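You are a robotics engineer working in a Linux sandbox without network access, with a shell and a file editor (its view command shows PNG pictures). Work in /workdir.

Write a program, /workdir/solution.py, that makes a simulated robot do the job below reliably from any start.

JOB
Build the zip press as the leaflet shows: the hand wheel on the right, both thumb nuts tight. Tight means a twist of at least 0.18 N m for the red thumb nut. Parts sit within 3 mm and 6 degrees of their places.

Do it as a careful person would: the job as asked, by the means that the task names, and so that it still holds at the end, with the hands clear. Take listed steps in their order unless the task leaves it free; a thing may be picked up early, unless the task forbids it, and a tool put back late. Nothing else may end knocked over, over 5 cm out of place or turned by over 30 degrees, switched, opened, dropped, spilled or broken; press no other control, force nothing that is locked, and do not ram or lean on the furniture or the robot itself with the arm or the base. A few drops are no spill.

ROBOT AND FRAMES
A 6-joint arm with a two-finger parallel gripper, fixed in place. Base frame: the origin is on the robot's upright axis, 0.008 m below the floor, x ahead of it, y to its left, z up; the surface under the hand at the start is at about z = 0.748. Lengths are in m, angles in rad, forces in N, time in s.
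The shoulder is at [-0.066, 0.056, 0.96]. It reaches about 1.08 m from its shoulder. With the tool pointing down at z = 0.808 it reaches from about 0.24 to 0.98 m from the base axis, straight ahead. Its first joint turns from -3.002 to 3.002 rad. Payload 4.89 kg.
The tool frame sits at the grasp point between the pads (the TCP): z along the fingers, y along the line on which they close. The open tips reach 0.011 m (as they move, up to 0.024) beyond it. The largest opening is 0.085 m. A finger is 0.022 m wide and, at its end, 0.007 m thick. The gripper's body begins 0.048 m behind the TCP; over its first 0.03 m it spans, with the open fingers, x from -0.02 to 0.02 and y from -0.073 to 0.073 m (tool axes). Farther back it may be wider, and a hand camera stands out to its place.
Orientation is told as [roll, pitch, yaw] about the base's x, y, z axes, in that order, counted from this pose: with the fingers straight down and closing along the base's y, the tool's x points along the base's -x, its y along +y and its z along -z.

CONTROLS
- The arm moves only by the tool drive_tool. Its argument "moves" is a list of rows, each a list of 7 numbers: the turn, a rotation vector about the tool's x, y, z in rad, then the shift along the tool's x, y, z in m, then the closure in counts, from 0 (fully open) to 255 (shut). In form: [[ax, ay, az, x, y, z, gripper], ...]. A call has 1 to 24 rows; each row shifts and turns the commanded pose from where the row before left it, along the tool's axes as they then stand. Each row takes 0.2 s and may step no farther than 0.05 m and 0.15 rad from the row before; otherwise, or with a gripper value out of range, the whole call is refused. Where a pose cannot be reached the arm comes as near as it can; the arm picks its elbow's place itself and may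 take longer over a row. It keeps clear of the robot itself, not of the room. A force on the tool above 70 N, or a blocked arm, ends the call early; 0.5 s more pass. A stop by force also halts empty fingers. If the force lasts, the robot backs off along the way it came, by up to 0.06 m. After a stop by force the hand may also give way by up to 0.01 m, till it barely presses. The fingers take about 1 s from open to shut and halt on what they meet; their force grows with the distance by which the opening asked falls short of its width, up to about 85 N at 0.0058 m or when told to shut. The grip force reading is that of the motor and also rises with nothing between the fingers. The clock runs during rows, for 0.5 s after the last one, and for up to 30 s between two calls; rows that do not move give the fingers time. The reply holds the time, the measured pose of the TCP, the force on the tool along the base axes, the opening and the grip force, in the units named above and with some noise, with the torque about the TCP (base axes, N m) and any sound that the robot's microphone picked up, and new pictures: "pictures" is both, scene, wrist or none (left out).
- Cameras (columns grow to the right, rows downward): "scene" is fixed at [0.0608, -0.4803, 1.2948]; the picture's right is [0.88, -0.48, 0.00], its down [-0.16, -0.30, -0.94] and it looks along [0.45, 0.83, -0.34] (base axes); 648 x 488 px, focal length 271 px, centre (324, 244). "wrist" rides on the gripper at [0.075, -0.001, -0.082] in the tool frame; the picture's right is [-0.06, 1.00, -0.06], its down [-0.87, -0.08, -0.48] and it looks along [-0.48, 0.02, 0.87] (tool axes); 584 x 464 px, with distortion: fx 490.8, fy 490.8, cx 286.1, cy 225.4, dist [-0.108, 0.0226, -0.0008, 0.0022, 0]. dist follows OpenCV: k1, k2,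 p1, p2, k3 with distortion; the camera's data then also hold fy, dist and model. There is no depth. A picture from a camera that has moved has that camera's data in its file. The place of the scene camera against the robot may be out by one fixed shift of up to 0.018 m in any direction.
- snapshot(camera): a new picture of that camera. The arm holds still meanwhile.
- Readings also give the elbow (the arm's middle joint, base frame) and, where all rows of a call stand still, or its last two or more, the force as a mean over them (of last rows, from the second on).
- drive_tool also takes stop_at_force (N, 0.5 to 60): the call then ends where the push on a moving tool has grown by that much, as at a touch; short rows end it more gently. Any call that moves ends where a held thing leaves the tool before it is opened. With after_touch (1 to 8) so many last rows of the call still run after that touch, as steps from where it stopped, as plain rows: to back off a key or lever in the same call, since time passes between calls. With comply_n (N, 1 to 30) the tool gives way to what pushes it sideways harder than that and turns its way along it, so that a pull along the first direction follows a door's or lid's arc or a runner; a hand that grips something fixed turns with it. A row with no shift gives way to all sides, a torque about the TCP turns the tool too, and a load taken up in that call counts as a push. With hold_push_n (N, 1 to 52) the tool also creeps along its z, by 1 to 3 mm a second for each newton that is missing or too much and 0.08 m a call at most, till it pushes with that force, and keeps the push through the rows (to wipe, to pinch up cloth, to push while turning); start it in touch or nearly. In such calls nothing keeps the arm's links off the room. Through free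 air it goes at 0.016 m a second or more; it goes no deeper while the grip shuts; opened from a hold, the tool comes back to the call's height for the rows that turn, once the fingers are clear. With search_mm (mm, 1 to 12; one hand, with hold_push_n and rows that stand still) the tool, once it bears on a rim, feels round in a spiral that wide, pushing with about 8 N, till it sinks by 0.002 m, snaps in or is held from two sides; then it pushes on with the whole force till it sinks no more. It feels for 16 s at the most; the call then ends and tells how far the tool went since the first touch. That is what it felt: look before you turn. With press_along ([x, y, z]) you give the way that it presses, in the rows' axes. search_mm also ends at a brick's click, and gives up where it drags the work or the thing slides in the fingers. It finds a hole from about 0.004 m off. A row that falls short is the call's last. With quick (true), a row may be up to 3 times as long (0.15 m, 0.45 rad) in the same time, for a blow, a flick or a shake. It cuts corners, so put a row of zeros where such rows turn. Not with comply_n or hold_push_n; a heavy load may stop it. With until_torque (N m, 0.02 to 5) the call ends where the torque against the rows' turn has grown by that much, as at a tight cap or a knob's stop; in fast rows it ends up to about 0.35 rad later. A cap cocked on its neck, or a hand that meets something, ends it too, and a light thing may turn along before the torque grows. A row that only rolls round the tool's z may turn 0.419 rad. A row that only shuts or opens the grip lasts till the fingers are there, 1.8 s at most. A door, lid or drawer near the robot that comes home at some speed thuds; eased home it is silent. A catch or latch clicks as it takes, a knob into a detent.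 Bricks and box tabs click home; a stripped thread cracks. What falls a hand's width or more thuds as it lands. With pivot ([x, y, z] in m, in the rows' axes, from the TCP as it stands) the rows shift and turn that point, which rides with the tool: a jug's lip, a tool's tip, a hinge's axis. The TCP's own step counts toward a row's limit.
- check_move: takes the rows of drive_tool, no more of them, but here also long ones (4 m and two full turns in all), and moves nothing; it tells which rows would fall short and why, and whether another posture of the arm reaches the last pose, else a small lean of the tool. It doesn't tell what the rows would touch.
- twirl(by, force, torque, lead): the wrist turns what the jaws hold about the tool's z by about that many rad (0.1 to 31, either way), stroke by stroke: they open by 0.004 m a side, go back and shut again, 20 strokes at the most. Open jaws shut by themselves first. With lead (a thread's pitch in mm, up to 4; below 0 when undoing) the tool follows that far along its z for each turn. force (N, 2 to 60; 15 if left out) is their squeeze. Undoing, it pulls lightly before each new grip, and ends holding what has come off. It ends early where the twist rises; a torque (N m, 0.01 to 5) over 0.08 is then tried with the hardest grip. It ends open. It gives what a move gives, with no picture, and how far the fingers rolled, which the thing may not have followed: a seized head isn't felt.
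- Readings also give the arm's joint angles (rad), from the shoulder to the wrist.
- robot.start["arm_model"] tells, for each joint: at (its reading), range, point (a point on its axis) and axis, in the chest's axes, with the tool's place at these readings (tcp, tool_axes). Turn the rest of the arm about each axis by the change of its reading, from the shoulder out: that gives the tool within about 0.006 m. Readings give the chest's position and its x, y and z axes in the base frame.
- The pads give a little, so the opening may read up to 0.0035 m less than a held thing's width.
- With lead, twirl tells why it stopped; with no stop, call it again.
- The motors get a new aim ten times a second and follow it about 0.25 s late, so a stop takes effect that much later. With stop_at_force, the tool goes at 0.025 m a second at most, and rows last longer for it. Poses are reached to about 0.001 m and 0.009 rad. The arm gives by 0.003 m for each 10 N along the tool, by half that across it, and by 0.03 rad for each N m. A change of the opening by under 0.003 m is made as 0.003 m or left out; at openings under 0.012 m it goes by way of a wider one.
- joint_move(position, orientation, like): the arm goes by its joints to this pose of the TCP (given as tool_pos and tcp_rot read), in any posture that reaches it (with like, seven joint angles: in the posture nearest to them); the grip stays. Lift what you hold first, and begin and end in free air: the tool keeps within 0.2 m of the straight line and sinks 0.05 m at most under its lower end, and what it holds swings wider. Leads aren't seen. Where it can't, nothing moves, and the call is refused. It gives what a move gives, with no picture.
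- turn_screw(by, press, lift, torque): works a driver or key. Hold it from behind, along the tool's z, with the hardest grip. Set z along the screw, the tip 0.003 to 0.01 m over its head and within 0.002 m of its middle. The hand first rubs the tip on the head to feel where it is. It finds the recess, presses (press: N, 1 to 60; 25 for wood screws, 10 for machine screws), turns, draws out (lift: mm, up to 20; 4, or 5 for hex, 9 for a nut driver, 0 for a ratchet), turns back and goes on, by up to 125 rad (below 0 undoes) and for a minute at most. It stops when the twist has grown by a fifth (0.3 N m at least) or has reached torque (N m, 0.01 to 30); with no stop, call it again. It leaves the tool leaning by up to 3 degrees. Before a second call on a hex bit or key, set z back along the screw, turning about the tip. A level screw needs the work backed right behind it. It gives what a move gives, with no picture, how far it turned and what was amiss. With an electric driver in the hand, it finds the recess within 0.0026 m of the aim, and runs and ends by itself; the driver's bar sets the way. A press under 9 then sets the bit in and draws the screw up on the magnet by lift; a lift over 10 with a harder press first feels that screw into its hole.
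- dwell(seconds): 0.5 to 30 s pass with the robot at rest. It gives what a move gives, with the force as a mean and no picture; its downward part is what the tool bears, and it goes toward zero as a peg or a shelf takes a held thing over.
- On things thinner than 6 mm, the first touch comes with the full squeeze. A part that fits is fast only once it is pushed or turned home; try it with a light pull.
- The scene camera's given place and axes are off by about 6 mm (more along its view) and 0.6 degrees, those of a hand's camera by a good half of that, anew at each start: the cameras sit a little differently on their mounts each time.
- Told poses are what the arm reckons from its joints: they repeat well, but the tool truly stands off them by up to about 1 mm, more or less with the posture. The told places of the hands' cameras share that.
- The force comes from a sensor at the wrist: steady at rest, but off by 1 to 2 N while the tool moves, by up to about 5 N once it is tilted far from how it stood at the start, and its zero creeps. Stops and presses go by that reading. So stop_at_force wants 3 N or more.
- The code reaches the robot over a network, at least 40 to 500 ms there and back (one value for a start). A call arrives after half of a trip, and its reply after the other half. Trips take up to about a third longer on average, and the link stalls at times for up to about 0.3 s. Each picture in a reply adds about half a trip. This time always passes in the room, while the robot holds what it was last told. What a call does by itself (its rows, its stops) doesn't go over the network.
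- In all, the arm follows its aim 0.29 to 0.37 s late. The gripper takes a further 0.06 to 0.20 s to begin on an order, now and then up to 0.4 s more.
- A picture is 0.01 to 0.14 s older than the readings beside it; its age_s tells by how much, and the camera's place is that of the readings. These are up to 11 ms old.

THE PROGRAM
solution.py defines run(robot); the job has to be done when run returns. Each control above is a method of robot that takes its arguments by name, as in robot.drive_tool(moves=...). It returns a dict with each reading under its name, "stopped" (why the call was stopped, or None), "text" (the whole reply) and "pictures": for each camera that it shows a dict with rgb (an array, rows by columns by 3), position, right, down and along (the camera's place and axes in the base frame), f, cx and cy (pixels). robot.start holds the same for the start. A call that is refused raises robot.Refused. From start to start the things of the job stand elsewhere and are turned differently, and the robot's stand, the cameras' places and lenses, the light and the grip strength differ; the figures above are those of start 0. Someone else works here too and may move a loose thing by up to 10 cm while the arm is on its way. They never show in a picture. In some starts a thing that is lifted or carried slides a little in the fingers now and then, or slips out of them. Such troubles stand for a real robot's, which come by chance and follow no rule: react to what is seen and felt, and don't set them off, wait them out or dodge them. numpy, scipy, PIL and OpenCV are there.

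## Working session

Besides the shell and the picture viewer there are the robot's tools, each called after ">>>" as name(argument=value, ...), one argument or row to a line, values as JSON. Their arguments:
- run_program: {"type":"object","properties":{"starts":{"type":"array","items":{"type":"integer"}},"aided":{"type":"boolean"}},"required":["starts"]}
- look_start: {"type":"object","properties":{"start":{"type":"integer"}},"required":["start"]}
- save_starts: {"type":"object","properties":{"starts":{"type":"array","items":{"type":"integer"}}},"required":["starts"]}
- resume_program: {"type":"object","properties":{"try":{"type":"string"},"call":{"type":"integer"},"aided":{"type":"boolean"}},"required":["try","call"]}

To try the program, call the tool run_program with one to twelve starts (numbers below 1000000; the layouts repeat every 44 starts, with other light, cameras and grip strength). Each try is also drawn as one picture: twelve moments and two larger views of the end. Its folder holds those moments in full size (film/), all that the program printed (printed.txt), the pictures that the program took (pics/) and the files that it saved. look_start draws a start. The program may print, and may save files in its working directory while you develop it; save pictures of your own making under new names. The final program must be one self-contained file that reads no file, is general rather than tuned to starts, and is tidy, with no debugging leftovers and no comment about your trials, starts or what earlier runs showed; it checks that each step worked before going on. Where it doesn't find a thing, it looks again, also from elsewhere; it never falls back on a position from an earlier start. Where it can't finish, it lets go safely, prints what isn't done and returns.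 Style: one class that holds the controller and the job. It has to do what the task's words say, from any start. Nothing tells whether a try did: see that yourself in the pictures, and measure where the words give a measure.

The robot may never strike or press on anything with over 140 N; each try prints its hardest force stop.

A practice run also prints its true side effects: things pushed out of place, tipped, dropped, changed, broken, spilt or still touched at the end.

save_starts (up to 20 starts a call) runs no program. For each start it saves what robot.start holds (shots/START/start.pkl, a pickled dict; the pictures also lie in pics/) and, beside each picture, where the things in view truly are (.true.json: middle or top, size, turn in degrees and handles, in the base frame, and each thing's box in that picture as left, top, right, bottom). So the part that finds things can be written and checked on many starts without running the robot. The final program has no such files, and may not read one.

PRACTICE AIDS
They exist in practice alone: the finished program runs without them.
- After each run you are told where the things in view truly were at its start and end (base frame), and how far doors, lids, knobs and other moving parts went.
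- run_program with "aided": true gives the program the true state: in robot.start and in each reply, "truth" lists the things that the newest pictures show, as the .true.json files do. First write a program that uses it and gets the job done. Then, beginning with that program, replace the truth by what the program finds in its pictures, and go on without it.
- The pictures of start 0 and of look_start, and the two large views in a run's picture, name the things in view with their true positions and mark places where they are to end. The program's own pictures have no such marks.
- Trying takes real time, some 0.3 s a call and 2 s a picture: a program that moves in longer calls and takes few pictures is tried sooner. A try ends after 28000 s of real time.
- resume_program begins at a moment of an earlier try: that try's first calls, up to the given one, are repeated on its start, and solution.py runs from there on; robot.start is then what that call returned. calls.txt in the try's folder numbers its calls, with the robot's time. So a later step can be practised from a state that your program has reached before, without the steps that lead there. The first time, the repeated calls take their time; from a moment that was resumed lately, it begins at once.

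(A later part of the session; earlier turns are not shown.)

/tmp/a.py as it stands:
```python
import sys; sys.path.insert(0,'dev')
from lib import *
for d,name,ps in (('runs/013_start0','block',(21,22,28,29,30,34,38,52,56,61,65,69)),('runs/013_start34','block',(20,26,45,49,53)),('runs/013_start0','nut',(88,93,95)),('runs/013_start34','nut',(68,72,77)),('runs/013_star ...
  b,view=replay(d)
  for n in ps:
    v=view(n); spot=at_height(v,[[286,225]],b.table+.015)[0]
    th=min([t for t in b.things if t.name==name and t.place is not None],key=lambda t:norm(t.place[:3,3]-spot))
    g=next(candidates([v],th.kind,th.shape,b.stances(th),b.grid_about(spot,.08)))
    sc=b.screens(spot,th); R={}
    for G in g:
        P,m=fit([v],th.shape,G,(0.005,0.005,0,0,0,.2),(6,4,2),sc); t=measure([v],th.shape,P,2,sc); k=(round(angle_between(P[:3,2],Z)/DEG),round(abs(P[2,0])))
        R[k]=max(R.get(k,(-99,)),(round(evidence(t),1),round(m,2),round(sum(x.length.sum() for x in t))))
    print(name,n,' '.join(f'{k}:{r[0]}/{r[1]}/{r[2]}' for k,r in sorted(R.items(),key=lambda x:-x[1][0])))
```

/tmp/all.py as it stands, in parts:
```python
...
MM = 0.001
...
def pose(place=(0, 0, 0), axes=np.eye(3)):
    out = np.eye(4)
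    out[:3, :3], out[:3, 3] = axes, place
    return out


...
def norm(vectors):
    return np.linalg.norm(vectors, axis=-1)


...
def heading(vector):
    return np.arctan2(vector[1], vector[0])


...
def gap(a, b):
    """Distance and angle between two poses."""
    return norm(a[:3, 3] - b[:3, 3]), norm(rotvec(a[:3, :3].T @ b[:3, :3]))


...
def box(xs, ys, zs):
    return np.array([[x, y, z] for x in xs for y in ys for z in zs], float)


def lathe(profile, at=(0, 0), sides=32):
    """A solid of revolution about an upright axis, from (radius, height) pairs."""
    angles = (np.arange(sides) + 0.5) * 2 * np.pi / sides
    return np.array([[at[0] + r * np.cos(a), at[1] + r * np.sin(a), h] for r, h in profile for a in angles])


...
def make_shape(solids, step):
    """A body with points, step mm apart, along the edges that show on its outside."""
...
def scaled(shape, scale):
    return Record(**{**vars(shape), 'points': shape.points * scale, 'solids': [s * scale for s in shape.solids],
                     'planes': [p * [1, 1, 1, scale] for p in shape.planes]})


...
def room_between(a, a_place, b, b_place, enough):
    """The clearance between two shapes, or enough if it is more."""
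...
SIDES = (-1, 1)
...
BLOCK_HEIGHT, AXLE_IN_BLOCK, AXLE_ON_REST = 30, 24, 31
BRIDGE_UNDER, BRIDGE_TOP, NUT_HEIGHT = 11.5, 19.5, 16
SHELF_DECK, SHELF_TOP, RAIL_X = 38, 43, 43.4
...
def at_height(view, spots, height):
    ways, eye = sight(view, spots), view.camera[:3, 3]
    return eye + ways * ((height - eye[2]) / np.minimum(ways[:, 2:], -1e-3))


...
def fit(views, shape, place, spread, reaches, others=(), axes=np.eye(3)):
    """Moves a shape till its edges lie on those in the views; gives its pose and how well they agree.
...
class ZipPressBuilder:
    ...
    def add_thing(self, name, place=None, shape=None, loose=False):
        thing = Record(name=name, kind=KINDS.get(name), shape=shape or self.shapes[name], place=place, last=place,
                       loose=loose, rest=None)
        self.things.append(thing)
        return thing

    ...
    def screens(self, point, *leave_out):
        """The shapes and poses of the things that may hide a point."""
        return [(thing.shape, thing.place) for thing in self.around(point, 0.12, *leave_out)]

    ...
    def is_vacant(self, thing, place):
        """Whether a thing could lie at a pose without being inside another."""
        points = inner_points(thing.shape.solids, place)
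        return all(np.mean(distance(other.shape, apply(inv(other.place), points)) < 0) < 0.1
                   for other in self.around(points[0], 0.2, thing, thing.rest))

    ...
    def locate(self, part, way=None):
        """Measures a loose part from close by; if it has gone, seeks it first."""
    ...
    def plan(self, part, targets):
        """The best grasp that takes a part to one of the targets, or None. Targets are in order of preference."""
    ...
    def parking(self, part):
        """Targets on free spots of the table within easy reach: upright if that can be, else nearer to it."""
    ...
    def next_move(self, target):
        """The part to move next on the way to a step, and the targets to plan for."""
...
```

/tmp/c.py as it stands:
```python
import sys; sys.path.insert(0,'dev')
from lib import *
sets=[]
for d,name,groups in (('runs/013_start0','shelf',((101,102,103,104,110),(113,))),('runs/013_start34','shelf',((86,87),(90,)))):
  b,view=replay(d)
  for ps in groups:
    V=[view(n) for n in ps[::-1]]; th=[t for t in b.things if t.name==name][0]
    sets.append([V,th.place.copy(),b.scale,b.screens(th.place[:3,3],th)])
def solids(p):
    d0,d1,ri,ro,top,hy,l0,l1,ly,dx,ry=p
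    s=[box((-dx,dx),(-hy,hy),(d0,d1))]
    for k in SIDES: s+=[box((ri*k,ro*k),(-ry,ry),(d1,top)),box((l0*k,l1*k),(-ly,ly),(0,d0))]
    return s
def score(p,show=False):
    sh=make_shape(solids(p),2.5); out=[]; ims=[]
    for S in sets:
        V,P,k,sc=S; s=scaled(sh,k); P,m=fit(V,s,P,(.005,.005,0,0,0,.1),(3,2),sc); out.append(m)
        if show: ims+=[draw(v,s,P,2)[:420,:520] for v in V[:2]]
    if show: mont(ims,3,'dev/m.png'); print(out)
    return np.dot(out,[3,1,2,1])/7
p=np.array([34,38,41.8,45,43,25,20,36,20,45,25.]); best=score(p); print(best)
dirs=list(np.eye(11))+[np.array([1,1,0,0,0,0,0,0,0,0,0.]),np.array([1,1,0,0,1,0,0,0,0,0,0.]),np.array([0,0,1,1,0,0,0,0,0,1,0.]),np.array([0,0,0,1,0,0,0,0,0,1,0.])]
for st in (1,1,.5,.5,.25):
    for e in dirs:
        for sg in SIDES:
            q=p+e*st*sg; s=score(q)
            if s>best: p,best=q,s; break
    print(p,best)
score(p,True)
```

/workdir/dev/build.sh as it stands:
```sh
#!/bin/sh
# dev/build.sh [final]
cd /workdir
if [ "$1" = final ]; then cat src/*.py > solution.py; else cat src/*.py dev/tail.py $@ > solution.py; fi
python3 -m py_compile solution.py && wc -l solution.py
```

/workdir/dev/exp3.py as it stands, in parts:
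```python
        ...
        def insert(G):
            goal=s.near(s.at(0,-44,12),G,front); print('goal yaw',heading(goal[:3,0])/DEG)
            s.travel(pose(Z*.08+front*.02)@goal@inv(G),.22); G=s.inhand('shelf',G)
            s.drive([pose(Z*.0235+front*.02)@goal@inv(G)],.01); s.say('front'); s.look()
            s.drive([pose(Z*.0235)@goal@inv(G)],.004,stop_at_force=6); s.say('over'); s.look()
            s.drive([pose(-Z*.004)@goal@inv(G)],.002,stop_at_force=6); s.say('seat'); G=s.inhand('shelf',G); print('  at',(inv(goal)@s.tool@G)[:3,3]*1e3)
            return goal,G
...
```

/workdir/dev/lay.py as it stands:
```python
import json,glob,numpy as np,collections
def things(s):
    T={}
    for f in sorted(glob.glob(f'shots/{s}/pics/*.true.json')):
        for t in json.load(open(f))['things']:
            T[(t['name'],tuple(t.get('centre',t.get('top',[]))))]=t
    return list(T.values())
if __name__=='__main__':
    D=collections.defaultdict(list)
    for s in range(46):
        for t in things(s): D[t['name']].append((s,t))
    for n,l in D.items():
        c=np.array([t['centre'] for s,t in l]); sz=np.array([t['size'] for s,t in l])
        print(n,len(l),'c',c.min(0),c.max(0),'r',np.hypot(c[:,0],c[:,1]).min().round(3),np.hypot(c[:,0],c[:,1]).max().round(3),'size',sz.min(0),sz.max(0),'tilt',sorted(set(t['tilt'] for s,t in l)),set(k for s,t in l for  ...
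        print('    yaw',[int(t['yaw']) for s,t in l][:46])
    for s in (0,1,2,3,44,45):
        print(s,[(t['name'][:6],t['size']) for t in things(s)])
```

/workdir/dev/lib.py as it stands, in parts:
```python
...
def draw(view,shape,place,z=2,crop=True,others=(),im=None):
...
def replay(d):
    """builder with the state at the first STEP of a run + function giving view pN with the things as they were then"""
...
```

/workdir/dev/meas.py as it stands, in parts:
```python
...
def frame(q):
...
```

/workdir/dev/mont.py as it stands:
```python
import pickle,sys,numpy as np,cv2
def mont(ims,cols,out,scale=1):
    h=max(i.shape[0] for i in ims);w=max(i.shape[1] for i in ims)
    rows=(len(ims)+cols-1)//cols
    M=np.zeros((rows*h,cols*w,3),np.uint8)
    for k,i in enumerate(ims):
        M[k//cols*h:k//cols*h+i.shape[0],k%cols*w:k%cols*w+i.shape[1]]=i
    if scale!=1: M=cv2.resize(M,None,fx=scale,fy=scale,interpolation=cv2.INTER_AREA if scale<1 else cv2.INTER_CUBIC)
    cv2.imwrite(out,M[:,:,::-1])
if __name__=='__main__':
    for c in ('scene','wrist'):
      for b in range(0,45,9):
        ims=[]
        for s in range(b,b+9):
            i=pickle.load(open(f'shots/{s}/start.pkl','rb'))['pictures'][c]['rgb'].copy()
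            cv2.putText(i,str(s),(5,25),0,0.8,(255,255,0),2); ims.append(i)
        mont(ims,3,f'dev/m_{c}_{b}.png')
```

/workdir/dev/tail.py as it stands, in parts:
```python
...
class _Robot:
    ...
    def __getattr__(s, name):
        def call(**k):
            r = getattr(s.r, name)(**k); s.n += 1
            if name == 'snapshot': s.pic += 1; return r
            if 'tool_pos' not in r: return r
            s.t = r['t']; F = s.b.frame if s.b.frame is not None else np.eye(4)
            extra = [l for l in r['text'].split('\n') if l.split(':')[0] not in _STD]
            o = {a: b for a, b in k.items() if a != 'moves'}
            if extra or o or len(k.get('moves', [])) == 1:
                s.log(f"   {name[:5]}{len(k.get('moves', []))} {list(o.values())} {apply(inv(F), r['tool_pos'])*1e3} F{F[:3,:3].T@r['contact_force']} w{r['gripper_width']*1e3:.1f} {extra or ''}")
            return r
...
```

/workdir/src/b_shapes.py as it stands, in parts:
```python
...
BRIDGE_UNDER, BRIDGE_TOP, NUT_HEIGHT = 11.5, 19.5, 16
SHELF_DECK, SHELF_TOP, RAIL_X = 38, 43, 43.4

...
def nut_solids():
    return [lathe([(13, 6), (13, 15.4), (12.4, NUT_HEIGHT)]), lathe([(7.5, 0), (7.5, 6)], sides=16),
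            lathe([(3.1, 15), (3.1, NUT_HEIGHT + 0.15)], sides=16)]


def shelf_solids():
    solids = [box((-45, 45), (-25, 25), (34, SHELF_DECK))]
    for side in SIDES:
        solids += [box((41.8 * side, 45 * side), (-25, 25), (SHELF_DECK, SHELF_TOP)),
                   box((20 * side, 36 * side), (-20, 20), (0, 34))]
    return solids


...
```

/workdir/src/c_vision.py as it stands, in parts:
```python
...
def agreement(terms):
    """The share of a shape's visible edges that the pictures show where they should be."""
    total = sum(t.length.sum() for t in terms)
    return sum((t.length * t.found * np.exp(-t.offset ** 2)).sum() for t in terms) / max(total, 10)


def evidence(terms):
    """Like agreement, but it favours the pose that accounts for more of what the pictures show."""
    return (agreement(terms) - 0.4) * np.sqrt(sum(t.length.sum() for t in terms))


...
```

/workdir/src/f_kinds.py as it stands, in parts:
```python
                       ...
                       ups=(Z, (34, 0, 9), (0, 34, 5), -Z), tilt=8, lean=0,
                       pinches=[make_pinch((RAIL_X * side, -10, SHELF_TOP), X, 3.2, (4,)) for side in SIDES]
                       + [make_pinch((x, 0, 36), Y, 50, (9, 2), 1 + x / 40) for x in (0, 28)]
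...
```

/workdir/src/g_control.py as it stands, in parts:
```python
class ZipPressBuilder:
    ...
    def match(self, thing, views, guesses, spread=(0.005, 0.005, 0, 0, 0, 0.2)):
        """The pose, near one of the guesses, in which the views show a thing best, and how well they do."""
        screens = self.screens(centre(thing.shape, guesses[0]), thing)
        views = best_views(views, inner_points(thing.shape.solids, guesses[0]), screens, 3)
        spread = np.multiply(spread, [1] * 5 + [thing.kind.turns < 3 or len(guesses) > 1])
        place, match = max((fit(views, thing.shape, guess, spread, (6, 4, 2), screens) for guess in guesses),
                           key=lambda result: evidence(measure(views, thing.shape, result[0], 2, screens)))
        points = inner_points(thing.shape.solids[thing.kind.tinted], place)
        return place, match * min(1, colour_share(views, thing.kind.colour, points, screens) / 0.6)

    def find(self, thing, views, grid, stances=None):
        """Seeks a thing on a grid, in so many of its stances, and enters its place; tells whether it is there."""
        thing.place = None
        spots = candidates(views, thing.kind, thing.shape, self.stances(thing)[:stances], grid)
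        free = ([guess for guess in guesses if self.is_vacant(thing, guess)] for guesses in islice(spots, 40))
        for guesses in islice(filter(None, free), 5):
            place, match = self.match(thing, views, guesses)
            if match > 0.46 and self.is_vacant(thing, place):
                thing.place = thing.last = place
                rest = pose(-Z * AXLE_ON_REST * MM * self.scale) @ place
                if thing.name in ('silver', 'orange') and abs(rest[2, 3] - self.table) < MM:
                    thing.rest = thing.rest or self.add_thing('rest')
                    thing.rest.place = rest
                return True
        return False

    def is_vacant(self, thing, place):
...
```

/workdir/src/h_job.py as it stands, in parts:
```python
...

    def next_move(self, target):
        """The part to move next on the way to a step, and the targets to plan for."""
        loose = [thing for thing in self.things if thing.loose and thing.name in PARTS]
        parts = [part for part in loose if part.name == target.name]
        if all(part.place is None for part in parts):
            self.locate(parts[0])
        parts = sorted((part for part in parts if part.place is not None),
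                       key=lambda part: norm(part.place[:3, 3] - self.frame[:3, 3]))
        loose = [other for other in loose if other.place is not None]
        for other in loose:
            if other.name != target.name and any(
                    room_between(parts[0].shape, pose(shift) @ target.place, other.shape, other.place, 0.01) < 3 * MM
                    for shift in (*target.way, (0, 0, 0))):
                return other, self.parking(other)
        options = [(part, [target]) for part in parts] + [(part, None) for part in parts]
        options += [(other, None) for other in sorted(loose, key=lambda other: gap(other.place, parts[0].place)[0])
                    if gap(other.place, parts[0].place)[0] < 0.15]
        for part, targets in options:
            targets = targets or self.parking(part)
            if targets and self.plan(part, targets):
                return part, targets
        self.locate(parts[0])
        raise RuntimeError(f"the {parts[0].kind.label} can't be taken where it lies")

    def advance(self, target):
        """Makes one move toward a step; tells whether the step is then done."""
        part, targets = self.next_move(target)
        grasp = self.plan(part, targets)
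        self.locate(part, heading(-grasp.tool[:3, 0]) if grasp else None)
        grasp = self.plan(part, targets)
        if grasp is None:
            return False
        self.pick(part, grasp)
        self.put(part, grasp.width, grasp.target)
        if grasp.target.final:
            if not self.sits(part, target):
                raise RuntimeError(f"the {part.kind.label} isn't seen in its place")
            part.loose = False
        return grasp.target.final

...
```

```bash
cd /workdir && python3 - <<'E'
s=open('/tmp/c.py').read()
head=s[:s.index('p=np.array([34')]
open('/tmp/c2.py','w').write(head+'''
for p in ([34,37,41,45,42,25,20,36,20,45,25],[35,37,41,45,42,25,20,36,20,45,25],[34,37,41,45,42,25,20,36,19,45,25],[34,37,41,45,43,25,20,36,19,45,25],[33,37,41,45,43,25,20,36,19,45,25],[32,36,41,45,42,25,20,36,19,45,25],[35,37,41.3,45,42,25,20,36,19.5,45,25],[34,36,41,45,42,25,20,36,19.5,45,25],[33,37,41,45,42,25,20,36,19.5,45,25],[35,37,41,45,42.5,25,20,36,19.5,45,25]): print(p,round(score(np.array(p,float)),3))
''')
open('/tmp/c3.py','w').write('''
import sys; sys.path.insert(0,'dev')
from lib import *
sets=[]
for d,name,groups in (('runs/013_start0','nut',((88,89),(93,94),(95,96,97),(92,),(100,))),('runs/013_start34','nut',((68,69),(72,73),(77,78),(81,82),(76,)))):
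  b,view=replay(d)
  for ps in groups:
    V=[view(n) for n in ps]; spot=at_height(V[0],[[286,225]],b.table+(.015 if len(ps)>1 else .1))[0]; th=min([t for t in b.things if t.name==name and t.place is not None],key=lambda t:norm(t.place[:3,3]-spot))
    sets.append([V,th.place.copy(),b.scale,b.screens(th.place[:3,3],th)])
def solids(p):
    r,z0,z1,rt,h,rc,rh,rb,zb=p
    return [lathe([(rb,z0),(r, z0+zb), (r, z1), (rt, h)]), lathe([(rc, 0), (rc, z0)], sides=16), lathe([(rh, h-1), (rh, h + 0.15)], sides=16)]
def score(p,show=False):
    sh=make_shape(solids(p),1.5); out=[]; ims=[]
    for S in sets:
        V,P,k,sc=S; s=scaled(sh,k); P,m=fit(V,s,P,(.005,.005,0,0,0,0),(3,2),sc); out.append(m)
        if show: ims+=[draw(v,s,P,3)[:330,:330] for v in V[:2]]
    if show: mont(ims[:10],5,'dev/m.png'); print(np.round(out,2))
    return np.mean(out)
p=np.array([13,6,15.4,12.4,16,7.5,3.1,12.99,.6]); best=score(p); print(best)
dirs=list(np.eye(9))+[np.array([1,0,0,1,0,0,0,1,0.]),np.array([0,0,1,0,1,0,0,0,0.])]
for st in (.6,.3,.3,.15):
    for e in dirs:
        for sg in SIDES:
            q=p+e*st*sg; s=score(q)
            if s>best: p,best=q,s; break
    print(p,best)
score(p,True)
''')
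E
python3 /tmp/c2.py; python3 /tmp/c3.py
```

```text
[34, 37, 41, 45, 42, 25, 20, 36, 20, 45, 25] 0.677
[35, 37, 41, 45, 42, 25, 20, 36, 20, 45, 25] 0.689
[34, 37, 41, 45, 42, 25, 20, 36, 19, 45, 25] 0.652
[34, 37, 41, 45, 43, 25, 20, 36, 19, 45, 25] 0.618
[33, 37, 41, 45, 43, 25, 20, 36, 19, 45, 25] 0.571
[32, 36, 41, 45, 42, 25, 20, 36, 19, 45, 25] 0.576
[35, 37, 41.3, 45, 42, 25, 20, 36, 19.5, 45, 25] 0.71
[34, 36, 41, 45, 42, 25, 20, 36, 19.5, 45, 25] 0.637
[33, 37, 41, 45, 42, 25, 20, 36, 19.5, 45, 25] 0.63
[35, 37, 41, 45, 42.5, 25, 20, 36, 19.5, 45, 25] 0.687
0.7331808702890117
[13.    6.   14.8  12.4  16.    7.5   3.1  12.99  0.6 ] 0.7561283396825461
[13.    6.   14.8  12.1  16.3   7.5   3.1  12.99  0.6 ] 0.7621802077511205
[13.    6.   14.8  12.1  16.3   7.5   3.1  12.99  0.6 ] 0.7621802077511205
[13.    6.   14.95 12.25 16.15  7.35  3.25 12.99  0.6 ] 0.7710129644801775
[0.74 0.74 0.76 0.75 0.73 0.83 0.77 0.82 0.79 0.79]
```

View /workdir/dev/m.png

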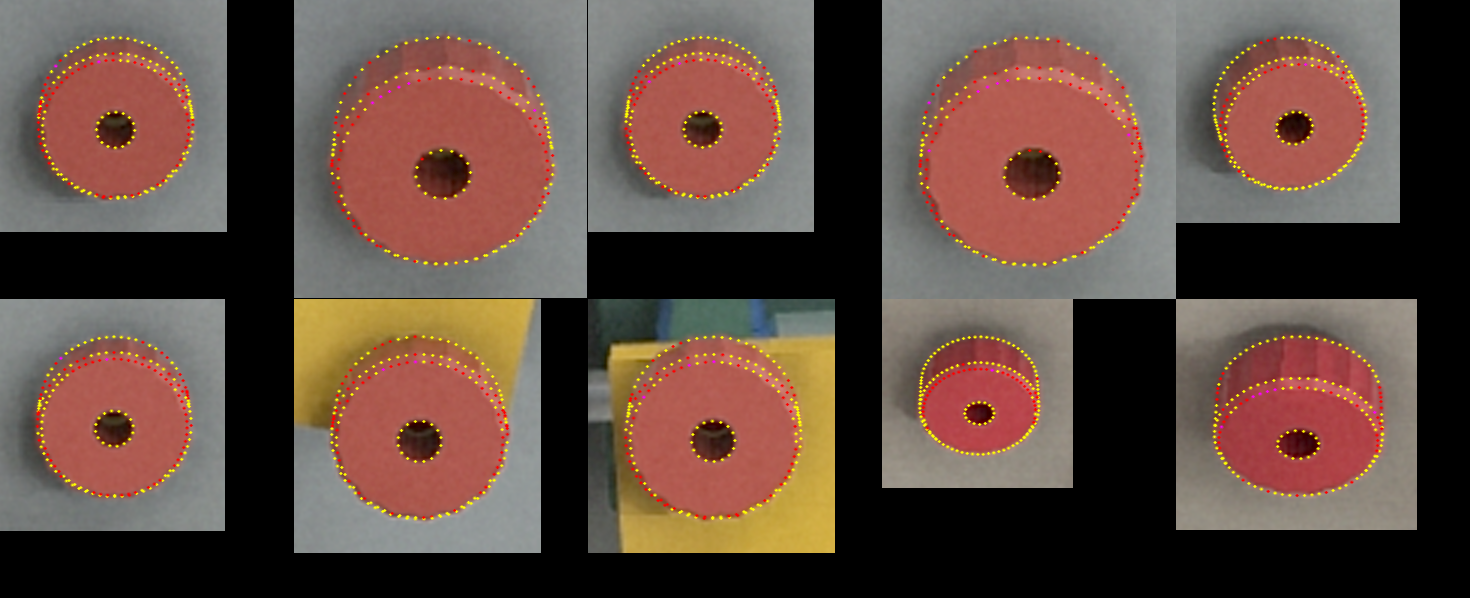

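```bash
cd /workdir && cat > dev/ed.py <<'E'
def sub(f,a,b):
    f='/workdir/src/'+[n for n in sorted(__import__('os').listdir('/workdir/src')) if n.startswith(f)][0] if '/' not in f else f
    s=open(f).read(); assert s.count(a)==1,(f,a,s.count(a)); open(f,'w').write(s.replace(a,b))
E
grep -n "def evidence" -A3 src/c_vision.py; python3 - <<'E'
import sys; sys.path.insert(0,'/workdir/dev')
from ed import sub
sub('c',"np.sqrt(sum(t.length.sum() for t in terms))","sum(t.length.sum() for t in terms)")
sub('b',"SHELF_DECK, SHELF_TOP, RAIL_X = 38, 43, 43.4","SHELF_DECK, SHELF_TOP, RAIL_X = 37.1, 42.1, 43.15")
sub('b',"""(-25, 25), (34, SHELF_DECK))]""","""(-25, 25), (34.7, SHELF_DECK))]""")
sub('b',"box((41.8 * side, 45 * side)","box((41.3 * side, 45 * side)")
sub('b',"(-20, 20), (0, 34))]","(-19.5, 19.5), (0, 34.7))]")
sub('b',"(13, 15.4), (12.4, NUT_HEIGHT)]), lathe([(7.5, 0), (7.5, 6)]","(13, 15), (12.2, NUT_HEIGHT)]), lathe([(7.5, 0), (7.5, 6)]")
sub('b',"lathe([(3.1, 15), (3.1, NUT_HEIGHT + 0.15)]","lathe([(3.2, 15), (3.2, NUT_HEIGHT + 0.15)]")
sub('f',"X, 3.2, (4,))","X, 3.7, (3.7,))")
sub('g',"""        for guesses in islice(filter(None, free), 5):
            place, match = self.match(thing, views, guesses)
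            if match > 0.46 and self.is_vacant(thing, place):
                thing.place = thing.last = place
                rest = pose(-Z * AXLE_ON_REST * MM * self.scale) @ place
                if thing.name in ('silver', 'orange') and abs(rest[2, 3] - self.table) < MM:
                    thing.rest = thing.rest or self.add_thing('rest')
                    thing.rest.place = rest
                return True
        return False
""","""        best, found = 0.46, None
        for guesses in islice(filter(None, free), 5):
            place, match = self.match(thing, views, guesses)
            match += 0.1 * (thing.last is not None and gap(place, thing.last)[0] < 0.005)
            if match > best and self.is_vacant(thing, place):
                best, found = match, place
            if best > 0.66:
                break
        if found is None:
            return False
        thing.place = thing.last = found
        rest = pose(-Z * AXLE_ON_REST * MM * self.scale) @ found
        if thing.name in ('silver', 'orange') and abs(rest[2, 3] - self.table) < MM:
            thing.rest = thing.rest or self.add_thing('rest')
            thing.rest.place = rest
        return True
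""")
sub('g',"guess, spread, (6, 4, 2), screens)","guess, spread, (9, 6, 4, 2), screens)")
sub('h',"""        part, targets = self.next_move(target)
        grasp = self.plan(part, targets)
        self.locate(part, heading(-grasp.tool[:3, 0]) if grasp else None)
        grasp = self.plan(part, targets)
        if grasp is None:
            return False
""","""        meant, grasp = self.next_move(target)
        self.locate(meant, heading(-grasp.tool[:3, 0]))
        part, grasp = self.next_move(target, meant)
        if part is not meant:
            return False
""")
sub('h','''    def next_move(self, target):
        """The part to move next on the way to a step, and the targets to plan for."""''','''    def next_move(self, target, preferred=None):
        """The part to move next on the way to a step, and the grasp for it."""''')
sub('h',"""                       key=lambda part: norm(part.place[:3, 3] - self.frame[:3, 3]))
        loose = [other for other in loose if other.place is not None]
        for other in loose:
            if other.name != target.name and any(
                    room_between(parts[0].shape, pose(shift) @ target.place, other.shape, other.place, 0.01) < 3 * MM
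                    for shift in (*target.way, (0, 0, 0))):
                return other, self.parking(other)
        options = [(part, [target]) for part in parts] + [(part, None) for part in parts]
""","""                       key=lambda part: (part is not preferred, gap(part.place, self.frame)[0]))
        loose = [other for other in loose if other.place is not None]
        in_the_way = [other for other in loose if other.name != target.name and any(
            room_between(parts[0].shape, pose(shift) @ target.place, other.shape, other.place, 0.01) < 3 * MM
            for shift in (*target.way, (0, 0, 0)))]
        options = [] if in_the_way else [(part, [target]) for part in parts]
        parts = in_the_way or parts
        options += [(part, None) for part in parts]
""")
sub('h',"""            if targets and self.plan(part, targets):
                return part, targets""","""            if targets and (grasp := self.plan(part, targets)):
                return part, grasp""")
sub('/workdir/dev/tail.py',"""extra = [l for l in r['text'].split('\\n')""","""extra = [l.split(': the force on the tool changed')[0][:160] for l in r['text'].split('\\n')""")
E
sed -i 's/(6,4,2)/(9,6,4,2)/' /tmp/a.py; python3 /tmp/a.py | cut -c1-90; time python3 dev/t_world.py 0 34 8 12; python3 dev/t_plan.py 0 34 8
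```

```text
156:def evidence(terms):
157-    """Like agreement, but it favours the pose that accounts for more of what the pictures show."""
158-    return (agreement(terms) - 0.4) * np.sqrt(sum(t.length.sum() for t in terms))
159-
block 21 (0, 0):62.5/0.77/167 (180, 0):47.2/0.8/117 (90, 0):-0.8/0.39/145 (90, 1):-25.3/0.
block 22 (0, 0):72.4/0.83/167 (180, 0):49.8/0.83/117 (90, 0):3.9/0.43/145 (90, 1):-15.2/0.
block 28 (0, 0):74.0/0.84/167 (180, 0):52.1/0.85/117 (90, 0):6.8/0.45/145 (90, 1):-24.8/0.
block 29 (90, 0):2.5/0.42/146 (90, 1):-13.8/0.31/156 (180, 0):-14.3/0.29/129 (0, 0):-29.0/
block 30 (0, 0):63.7/0.78/168 (180, 0):51.2/0.83/118 (90, 0):-1.7/0.39/145 (90, 1):-33.5/0
block 34 (90, 0):59.3/0.81/146 (180, 0):4.7/0.44/116 (0, 0):-17.3/0.3/165 (90, 1):-22.5/0.
block 38 (0, 0):73.0/0.84/167 (180, 0):50.6/0.83/117 (90, 0):5.8/0.44/145 (90, 1):-21.7/0.
block 52 (0, 0):73.2/0.84/167 (180, 0):48.8/0.82/117 (90, 0):5.0/0.43/145 (90, 1):-17.4/0.
block 56 (0, 0):77.4/0.86/167 (180, 0):50.8/0.83/117 (90, 0):-0.1/0.4/174 (90, 1):-23.2/0.
block 61 (90, 0):0.1/0.4/146 (180, 0):-12.2/0.3/124 (90, 1):-16.4/0.29/150 (0, 0):-32.4/0.
block 65 (90, 0):62.4/0.83/146 (180, 0):2.8/0.42/116 (90, 1):-13.0/0.31/146 (0, 0):-17.2/0
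block 69 (90, 0):66.9/0.86/146 (180, 0):3.4/0.43/115 (90, 1):-12.9/0.31/146 (0, 0):-15.9/0
block 20 (0, 0):74.1/0.89/150 (180, 0):45.9/0.8/115 (90, 1):-2.9/0.37/97 (90, 0):-6.0/0.35
block 26 (0, 0):85.9/0.91/167 (180, 0):9.6/0.48/116 (90, 0):4.2/0.43/146 (90, 1):-12.1/0.3
block 45 (0, 0):65.2/0.79/168 (180, 0):53.0/0.85/118 (90, 0):2.1/0.41/146 (90, 1):-16.3/0.
block 49 (90, 0):72.9/0.9/146 (180, 0):20.7/0.58/118 (90, 1):-1.6/0.39/146 (0, 0):-5.1/0.3
block 53 (0, 0):69.0/0.81/167 (90, 0):21.3/0.52/174 (180, 0):18.4/0.56/116 (90, 1):-5.5/0.
nut 88 (0, 0):38.9/0.71/124 (180, 0):14.2/0.52/121 (47, 1):5.5/0.45/119 (90, 1):-11.6/0.26
nut 93 (0, 0):40.4/0.73/124 (180, 0):15.3/0.53/121 (47, 1):12.2/0.5/117 (90, 1):-9.7/0.28/
nut 95 (0, 0):45.8/0.78/121 (47, 1):20.2/0.57/117 (180, 0):14.6/0.52/122 (90, 1):0.0/0.4/1
nut 68 (0, 0):51.1/0.84/117 (180, 0):25.9/0.62/118 (47, 1):24.7/0.6/122 (90, 1):-1.4/0.39/
nut 72 (0, 0):44.5/0.76/124 (180, 0):16.8/0.54/121 (47, 1):15.0/0.53/112 (90, 1):-4.8/0.35
nut 77 (0, 0):50.3/0.83/117 (180, 0):30.1/0.66/117 (47, 1):22.7/0.59/121 (90, 1):10.7/0.5/
shelf 101 (0, 0):12.0/0.46/212 (75, 1):-46.7/0.16/195 (82, 0):-49.7/0.18/226 (180, 0):-54.
shelf 109 (0, 0):15.1/0.47/212 (180, 0):-47.8/0.2/244 (82, 0):-53.4/0.16/227 (75, 1):-57.3
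shelf 86 (0, 0):16.8/0.48/214 (75, 1):-19.9/0.3/200 (82, 0):-33.1/0.25/225 (180, 0):-43.1/
bridge 43 (0, 0):95.1/0.92/184 (180, 0):-44.9/0.2/221
bridge 83 (0, 0):97.2/0.93/184 (180, 0):-10.0/0.35/221
0  fram leaf[  5.  92. 129.] cart[0.314 0.226] brid:1 oran:1 rest silv:1 rest shel:1 bloc:1 bloc:1 bloc:1 bloc:1 nut:1 nut:1 tumb:2 3 14
34  fram leaf[ -5.  88. 125.] cart[0.29  0.206] brid:0 oran:0 rest silv:1 rest shel:0 bloc:1 bloc:0 bloc:0 bloc:1 nut:1 nut:1 tumb:0 3 14
8  fram leaf[  6. 101. 142.] cart[0.334 0.23 ] brid:1 oran:1 rest silv:0 rest shel:1 bloc:0 bloc:1 bloc:0 bloc:0 nut:0 nut:1 tumb:999 3 14
12  fram leaf[ -4.  86. 123.] cart[0.318 0.202] brid:1 oran:0 rest silv:1 rest shel:1 bloc:0 bloc:1 bloc:0 bloc:1 nut:1 nut:1 tumb:999 3 13
The zip press is built.
0  blo(0,0.1,10) blo(0,0.2,7) bri>PARK(0,0.9,7) sil(0,0.4,10) blo(0,0.1,10) blo(0,0.1,10) ora(0,0.4,10) bri(0,0.2,10) nut(0,0.2,10) nut(0,0.2,10) she(0,0.2,10) sim 299 cpu 6
The zip press is built.
34  blo(0,0.0,7) blo(0,0.2,8) bri>PARK(0,0.8,10) sil(0,0.4,10) blo(0,0.1,10) blo(0,0.2,10) ora(0,0.4,10) bri(0,0.4,10) nut>PARK(20,3.0,10) nut(0,0.2,10) nut>PARK(28,3.7,10) nut(0,0.2,10) she(0,0.1,10) sim 353 cpu 15
The zip press is built.
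8  blo(0,0.1,10) blo(0,0.3,10) sil(0,0.3,10) blo(0,0.2,10) blo>PARK(20,2.7,7) blo(0,0.2,10) ora(0,0.4,10) bri(0,0.4,10) nut(0,0.2,10) nut(0,0.2,10) she(0,0.1,10) sim 308 cpu 8
real	1m7.537s
user	1m6.737s
sys	0m0.772s
```

```bash
cd /workdir; dev/build.sh
```

```text
1402 solution.py
```

>>> run_program(
  starts=[46,47,48,49,50,51,52,53],
)

```text
start 46: the program ran to its end; ended at 653 s after 224 calls; force stops 0; side effects: press nut is still touched; picture: runs/014_start46/film.png
truly, at the start (base frame, m): blue bearing block middle [0.679, 0.292, 0.759], turned 45.0 degrees; blue bearing block middle [0.394, 0.36, 0.759], turned 4.0 degrees; blue bearing block middle [0.423, 0.463, 0.759], turned 116.0 degrees; blue bearing block middle [0.287, 0.627, 0.759], turned 117.0 degrees; silver drive roller middle [0.784, 0.141, 0.775], turned -35.0 degrees; orange rubber roller middle [0.332, 0.531, 0.775], turned -18.0 degrees; yellow bridge plate middle [0.83, 0.259, 0.754], turned -93.0 degrees; white feed shelf middle [0.654, 0.449, 0.766], turned 17.0 degrees; red thumb nut middle [0.536, 0.492, 0.753], turned -16.0 degrees; red thumb nut middle [0.488, 0.61, 0.753], turned 96.0 degrees; wooden roller rest middle [0.772, 0.149, 0.761], turned -35.0 degrees; tumbler middle [0.907, -0.04, 0.791], turned 143.0 degrees
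truly, at the end (base frame, m): blue bearing block middle [0.532, 0.389, 0.771], turned 134.0 degrees; blue bearing block middle [0.532, 0.389, 0.8], turned 134.0 degrees; yellow bridge plate middle [0.572, 0.347, 0.824], turned 133.0 degrees; white feed shelf middle [0.654, 0.449, 0.766], turned 17.0 degrees; red thumb nut middle [0.544, 0.4, 0.841], turned 160.0 degrees; red thumb nut middle [0.751, 0.324, 0.882], turned 84.0 degrees; wooden roller rest middle [0.774, 0.151, 0.761], turned -37.0 degrees; leaflet middle [0.793, 0.582, 0.868], turned -45.0 degrees; taped carton of zip bags middle [1.115, 0.239, 0.821], turned -36.0 degrees; tumbler middle [0.907, -0.04, 0.791], turned 143.0 degrees
right thumb nut: a move ended early (stopped in row 12: the held thing left the tool; the commanded pose is now the measured one)
right thumb nut: the thumb nut has shifted too far in the fingers
right thumb nut: there is no free spot for the thumb nut
right thumb nut: there is no free spot for the thumb nut
right thumb nut: there is no free spot for the thumb nut
right thumb nut: there is no free spot for the thumb nut
right thumb nut: there is no free spot for the thumb nut
right thumb nut: there is no free spot for the thumb nut
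right thumb nut: there is no free spot for the thumb nut
right thumb nut: there is no free spot for the thumb nut
right thumb nut: there is no free spot for the thumb nut
right thumb nut: there is no free spot for the thumb nut
withdrawing: there is no free spot for the thumb nut
withdrawing: there is no free spot for the thumb nut
withdrawing: there is no free spot for the thumb nut
Not done: right thumb nut, feed shelf
['park nut'] cpu 48
frame [571.9 346.9 744.6] -46.4 0.964

start 47: the program ran to its end; ended at 100 s after 38 calls; force stops 0; side effects: none; picture: runs/014_start47/film.png
truly, at the start (base frame, m): blue bearing block middle [0.71, 0.438, 0.747], turned 66.0 degrees; blue bearing block middle [0.556, 0.78, 0.747], turned 121.0 degrees; blue bearing block middle [0.379, 0.563, 0.747], turned -71.0 degrees; blue bearing block middle [0.434, 0.469, 0.747], turned -13.0 degrees; silver drive roller middle [0.779, 0.311, 0.762], turned -48.0 degrees; orange rubber roller middle [0.457, 0.614, 0.762], turned -57.0 degrees; yellow bridge plate middle [0.611, 0.184, 0.742], turned -73.0 degrees; white feed shelf middle [0.567, 0.554, 0.753], turned 46.0 degrees; red thumb nut middle [0.575, 0.684, 0.74], turned 72.0 degrees; red thumb nut middle [0.436, 0.761, 0.74], turned -157.0 degrees
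truly, at the end (base frame, m): blue bearing block middle [0.71, 0.438, 0.747], turned 66.0 degrees; blue bearing block middle [0.556, 0.78, 0.747], turned 121.0 degrees; blue bearing block middle [0.379, 0.563, 0.747], turned -71.0 degrees; blue bearing block middle [0.434, 0.469, 0.747], turned -13.0 degrees; silver drive roller middle [0.779, 0.311, 0.762], turned -48.0 degrees; orange rubber roller middle [0.457, 0.614, 0.762], turned -57.0 degrees; yellow bridge plate middle [0.611, 0.184, 0.742], turned -73.0 degrees; white feed shelf middle [0.567, 0.554, 0.753], turned 46.0 degrees; red thumb nut middle [0.575, 0.684, 0.74], turned 72.0 degrees; red thumb nut middle [0.436, 0.761, 0.74], turned -157.0 degrees
survey: the press frame is nowhere to be seen
survey: the press frame is nowhere to be seen
survey: the press frame is nowhere to be seen
Not done: the work could not be surveyed, so no part is fitted.
[] cpu 22

start 48: the program ran to its end; ended at 939 s after 288 calls; force stops 0; side effects: none; picture: runs/014_start48/film.png
truly, at the start (base frame, m): blue bearing block middle [0.742, 0.517, 0.763], turned 44.0 degrees; blue bearing block middle [0.312, 0.529, 0.763], turned -100.0 degrees; blue bearing block middle [0.405, 0.433, 0.763], turned 158.0 degrees; blue bearing block middle [0.565, 0.56, 0.763], turned -33.0 degrees; silver drive roller middle [0.825, 0.262, 0.778], turned -74.0 degrees; orange rubber roller middle [0.44, 0.616, 0.778], turned -80.0 degrees; yellow bridge plate middle [0.538, 0.185, 0.758], turned -50.0 degrees; white feed shelf middle [0.516, 0.326, 0.769], turned 157.0 degrees; red thumb nut middle [0.696, 0.609, 0.756], turned -3.0 degrees; red thumb nut middle [0.631, 0.595, 0.756], turned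 110.0 degrees; tumbler middle [0.275, 0.349, 0.794], turned -79.0 degrees; wooden roller rest middle [0.441, 0.617, 0.765], turned -80.0 degrees
truly, at the end (base frame, m): blue bearing block middle [0.6, 0.482, 0.774], turned 133.0 degrees; blue bearing block middle [0.6, 0.481, 0.804], turned 133.0 degrees; blue bearing block middle [0.68, 0.397, 0.774], turned -47.0 degrees; silver drive roller middle [0.65, 0.429, 0.783], turned -47.0 degrees; orange rubber roller middle [0.64, 0.439, 0.812], turned 133.0 degrees; yellow bridge plate middle [0.64, 0.439, 0.828], turned -47.0 degrees; white feed shelf middle [0.609, 0.409, 0.781], turned 134.0 degrees; red thumb nut middle [0.612, 0.493, 0.845], turned 78.0 degrees; red thumb nut middle [0.667, 0.385, 0.845], turned -137.0 degrees; wooden roller rest middle [0.821, 0.275, 0.765], turned -74.0 degrees; wooden roller rest middle [0.44, 0.616, 0.765], turned -79.0 degrees; tumbler middle [0.275, 0.349, 0.794], turned -79.0 degrees; leaflet middle [0.927, 0.645, 0.881], turned -44.0 degrees
upper left bearing block: the bearing block isn't in the fingers
left thumb nut: a move ended early (stopped in row 6: the held thing left the tool; the commanded pose is now the measured one)
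feed shelf: a move ended early (stopped in row 6: the held thing left the tool; the commanded pose is now the measured one)
The zip press is built.
['park nut'] cpu 53
frame [639.5 438.8 748.3] -46.8 0.973

start 49: the program ran to its end; ended at 765 s after 224 calls; force stops 0; side effects: none; picture: runs/014_start49/film.png
truly, at the start (base frame, m): blue bearing block middle [0.83, -0.246, 0.76], turned -87.0 degrees; blue bearing block middle [0.76, 0.238, 0.76], turned 79.0 degrees; blue bearing block middle [0.519, 0.098, 0.76], turned 112.0 degrees; blue bearing block middle [0.499, 0.291, 0.76], turned -150.0 degrees; silver drive roller middle [0.492, -0.322, 0.775], turned -52.0 degrees; orange rubber roller middle [0.662, 0.071, 0.775], turned -107.0 degrees; yellow bridge plate middle [0.743, -0.232, 0.755], turned 106.0 degrees; white feed shelf middle [0.722, -0.536, 0.766], turned 68.0 degrees; red thumb nut middle [0.741, 0.095, 0.753], turned 2.0 degrees; red thumb nut middle [0.746, 0.178, 0.753], turned -125.0 degrees; wooden roller rest middle [0.483, -0.312, 0.762], turned -52.0 degrees
truly, at the end (base frame, m): blue bearing block middle [0.664, -0.1, 0.772], turned -89.0 degrees; blue bearing block middle [0.666, -0.215, 0.772], turned 91.0 degrees; blue bearing block middle [0.666, -0.215, 0.8], turned -89.0 degrees; silver drive roller middle [0.665, -0.171, 0.78], turned -89.0 degrees; yellow bridge plate middle [0.665, -0.158, 0.825], turned 91.0 degrees; white feed shelf middle [0.623, -0.158, 0.778], turned 91.0 degrees; red thumb nut middle [0.681, -0.099, 0.842], turned -142.0 degrees; red thumb nut middle [0.649, -0.215, 0.842], turned 66.0 degrees; wooden roller rest middle [0.483, -0.312, 0.762], turned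 -52.0 degrees; wooden roller rest middle [0.663, 0.071, 0.762], turned -107.0 degrees; leaflet middle [0.995, -0.144, 0.875], turned -92.0 degrees
The zip press is built.
[] cpu 36
frame [ 665.  -157.   745.6] -89.0 0.96

start 50: the program ran to its end; ended at 911 s after 291 calls; force stops 0; side effects: none; picture: runs/014_start50/film.png
truly, at the start (base frame, m): blue bearing block middle [0.674, 0.506, 0.748], turned -173.0 degrees; blue bearing block middle [0.473, 0.288, 0.748], turned 6.0 degrees; blue bearing block middle [0.609, 0.724, 0.748], turned -155.0 degrees; blue bearing block middle [0.625, 0.561, 0.748], turned 116.0 degrees; silver drive roller middle [0.807, 0.066, 0.764], turned -38.0 degrees; orange rubber roller middle [0.394, 0.603, 0.764], turned -87.0 degrees; yellow bridge plate middle [0.728, 0.409, 0.743], turned 160.0 degrees; white feed shelf middle [0.867, 0.306, 0.755], turned 82.0 degrees; red thumb nut middle [0.537, 0.606, 0.742], turned 88.0 degrees; red thumb nut middle [0.578, 0.653, 0.742], turned 28.0 degrees; wooden roller rest middle [0.395, 0.603, 0.75], turned -87.0 degrees
truly, at the end (base frame, m): blue bearing block middle [0.611, 0.407, 0.76], turned -51.0 degrees; blue bearing block middle [0.611, 0.407, 0.789], turned 129.0 degrees; blue bearing block middle [0.684, 0.316, 0.76], turned 129.0 degrees; silver drive roller middle [0.657, 0.351, 0.769], turned -52.0 degrees; orange rubber roller middle [0.648, 0.361, 0.798], turned 129.0 degrees; yellow bridge plate middle [0.648, 0.361, 0.814], turned -52.0 degrees; white feed shelf middle [0.614, 0.335, 0.766], turned 129.0 degrees; red thumb nut middle [0.624, 0.417, 0.831], turned 80.0 degrees; red thumb nut middle [0.67, 0.305, 0.831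], turned 77.0 degrees; tumbler middle [0.434, 0.15, 0.78], turned 115.0 degrees; wooden roller rest middle [0.796, 0.075, 0.75], turned -38.0 degrees; wooden roller rest middle [0.395, 0.604, 0.75], turned -87.0 degrees; leaflet middle [0.922, 0.586, 0.864], turned -49.0 degrees
lower left bearing block: the bearing block isn't in the fingers
lower left bearing block: a move ended early (stopped in row 8: the held thing left the tool; the commanded pose is now the measured one)
The zip press is built.
['park block', 'park block'] cpu 46
frame [647.2 361.  734. ] -51.5 0.97

start 51: the program ran to its end; ended at 992 s after 301 calls; force stops 0; side effects: none; picture: runs/014_start51/film.png
truly, at the start (base frame, m): blue bearing block middle [0.403, 0.444, 0.765], turned -151.0 degrees; blue bearing block middle [0.496, 0.511, 0.765], turned 155.0 degrees; blue bearing block middle [0.335, 0.597, 0.765], turned -40.0 degrees; blue bearing block middle [0.664, 0.575, 0.765], turned -176.0 degrees; silver drive roller middle [0.619, 0.124, 0.78], turned -12.0 degrees; orange rubber roller middle [0.418, 0.6, 0.78], turned -64.0 degrees; yellow bridge plate middle [0.864, 0.331, 0.759], turned 126.0 degrees; white feed shelf middle [0.564, 0.558, 0.771], turned 44.0 degrees; red thumb nut middle [0.454, 0.697, 0.758], turned -75.0 degrees; red thumb nut middle [0.296, 0.704, 0.758], turned 8.0 degrees; tumbler middle [0.23, 0.41, 0.796], turned 37.0 degrees; wooden roller rest middle [0.419, 0.6, 0.767], turned -64.0 degrees
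truly, at the end (base frame, m): blue bearing block middle [0.617, 0.375, 0.806], turned 131.0 degrees; blue bearing block middle [0.538, 0.465, 0.777], turned 131.0 degrees; blue bearing block middle [0.538, 0.465, 0.806], turned -49.0 degrees; blue bearing block middle [0.617, 0.375, 0.777], turned 131.0 degrees; silver drive roller middle [0.587, 0.41, 0.785], turned -49.0 degrees; yellow bridge plate middle [0.578, 0.42, 0.832], turned 131.0 degrees; white feed shelf middle [0.545, 0.392, 0.783], turned 131.0 degrees; red thumb nut middle [0.551, 0.476, 0.849], turned 11.0 degrees; red thumb nut middle [0.604, 0.364, 0.849], turned 63.0 degrees; wooden roller rest middle [0.419, 0.6, 0.767], turned -64.0 degrees; wooden roller rest middle [0.605, 0.126, 0.767], turned -12.0 degrees; tumbler middle [0.23, 0.41, 0.796], turned 37.0 degrees
lower right bearing block: a move ended early (stopped in row 4: the held thing left the tool; the commanded pose is now the measured one)
bridge plate: a move ended early (stopped in row 6: the held thing left the tool; the commanded pose is now the measured one)
bridge plate: the bridge plate is no longer where it was
The zip press is built.
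[] cpu 53
frame [577.4 420.5 749.8] -48.6 0.996

start 52: the program ran to its end; ended at 809 s after 246 calls; force stops 0; side effects: none; picture: runs/014_start52/film.png
truly, at the start (base frame, m): blue bearing block middle [0.137, 0.71, 0.748], turned -141.0 degrees; blue bearing block middle [0.305, 0.469, 0.748], turned 101.0 degrees; blue bearing block middle [0.507, 0.873, 0.748], turned -155.0 degrees; blue bearing block middle [0.483, 0.693, 0.748], turned 56.0 degrees; silver drive roller middle [0.62, 0.365, 0.763], turned -17.0 degrees; orange rubber roller middle [0.421, 0.644, 0.763], turned -69.0 degrees; yellow bridge plate middle [0.627, 0.52, 0.743], turned -35.0 degrees; white feed shelf middle [0.512, 0.272, 0.754], turned -24.0 degrees; red thumb nut middle [0.236, 0.457, 0.741], turned -61.0 degrees; red thumb nut middle [0.275, 0.701, 0.741], turned -20.0 degrees; wooden roller rest middle [0.42, 0.644, 0.75], turned -69.0 degrees; wooden roller rest middle [0.607, 0.368, 0.75], turned -17.0 degrees
truly, at the end (base frame, m): blue bearing block middle [0.418, 0.526, 0.759], turned 140.0 degrees; blue bearing block middle [0.506, 0.452, 0.759], turned 140.0 degrees; silver drive roller middle [0.473, 0.48, 0.768], turned -40.0 degrees; orange rubber roller middle [0.464, 0.488, 0.796], turned 140.0 degrees; yellow bridge plate middle [0.462, 0.488, 0.812], turned -40.0 degrees; white feed shelf middle [0.436, 0.456, 0.765], turned -40.0 degrees; red thumb nut middle [0.429, 0.538, 0.829], turned 89.0 degrees; red thumb nut middle [0.495, 0.439, 0.829], turned 114.0 degrees; wooden roller rest middle [0.42, 0.644, 0.75], turned -69.0 degrees; wooden roller rest middle [0.607, 0.368, 0.75], turned -17.0 degrees; leaflet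 middle [0.732, 0.7, 0.875], turned -40.0 degrees
The zip press is built.
['park block'] cpu 42
frame [462.7 487.8 733.5] -40.1 0.956

start 53: the program ran to its end; ended at 677 s after 222 calls; force stops 0; side effects: none; picture: runs/014_start53/film.png
truly, at the start (base frame, m): blue bearing block middle [0.41, 0.455, 0.761], turned 13.0 degrees; blue bearing block middle [0.665, 0.476, 0.761], turned -99.0 degrees; blue bearing block middle [0.618, 0.53, 0.761], turned -22.0 degrees; blue bearing block middle [0.491, 0.662, 0.761], turned -56.0 degrees; silver drive roller middle [0.806, 0.1, 0.777], turned -48.0 degrees; orange rubber roller middle [0.455, 0.579, 0.777], turned -52.0 degrees; yellow bridge plate middle [0.798, 0.323, 0.756], turned 80.0 degrees; white feed shelf middle [0.967, 0.213, 0.767], turned 58.0 degrees; red thumb nut middle [0.626, 0.601, 0.754], turned -45.0 degrees; red thumb nut middle [0.573, 0.736, 0.754], turned 97.0 degrees; tumbler middle [0.351, 0.276, 0.792], turned -121.0 degrees; wooden roller rest middle [0.798, 0.11, 0.763], turned -48.0 degrees
truly, at the end (base frame, m): blue bearing block middle [0.623, 0.43, 0.802], turned -47.0 degrees; blue bearing block middle [0.623, 0.431, 0.773], turned -47.0 degrees; blue bearing block middle [0.704, 0.345, 0.773], turned -47.0 degrees; blue bearing block middle [0.704, 0.345, 0.802], turned -46.0 degrees; silver drive roller middle [0.674, 0.378, 0.781], turned -47.0 degrees; yellow bridge plate middle [0.665, 0.388, 0.827], turned -47.0 degrees; white feed shelf middle [0.632, 0.359, 0.779], turned 134.0 degrees; red thumb nut middle [0.636, 0.442, 0.844], turned 5.0 degrees; red thumb nut middle [0.692, 0.333, 0.844], turned 114.0 degrees; tumbler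 middle [0.351, 0.276, 0.792], turned -121.0 degrees; wooden roller rest middle [0.455, 0.58, 0.763], turned -52.0 degrees; wooden roller rest middle [0.798, 0.11, 0.763], turned -48.0 degrees; leaflet middle [0.92, 0.563, 0.871], turned -34.0 degrees
The zip press is built.
[] cpu 38
frame [663.6 387.5 746.8] -46.6 0.979
```

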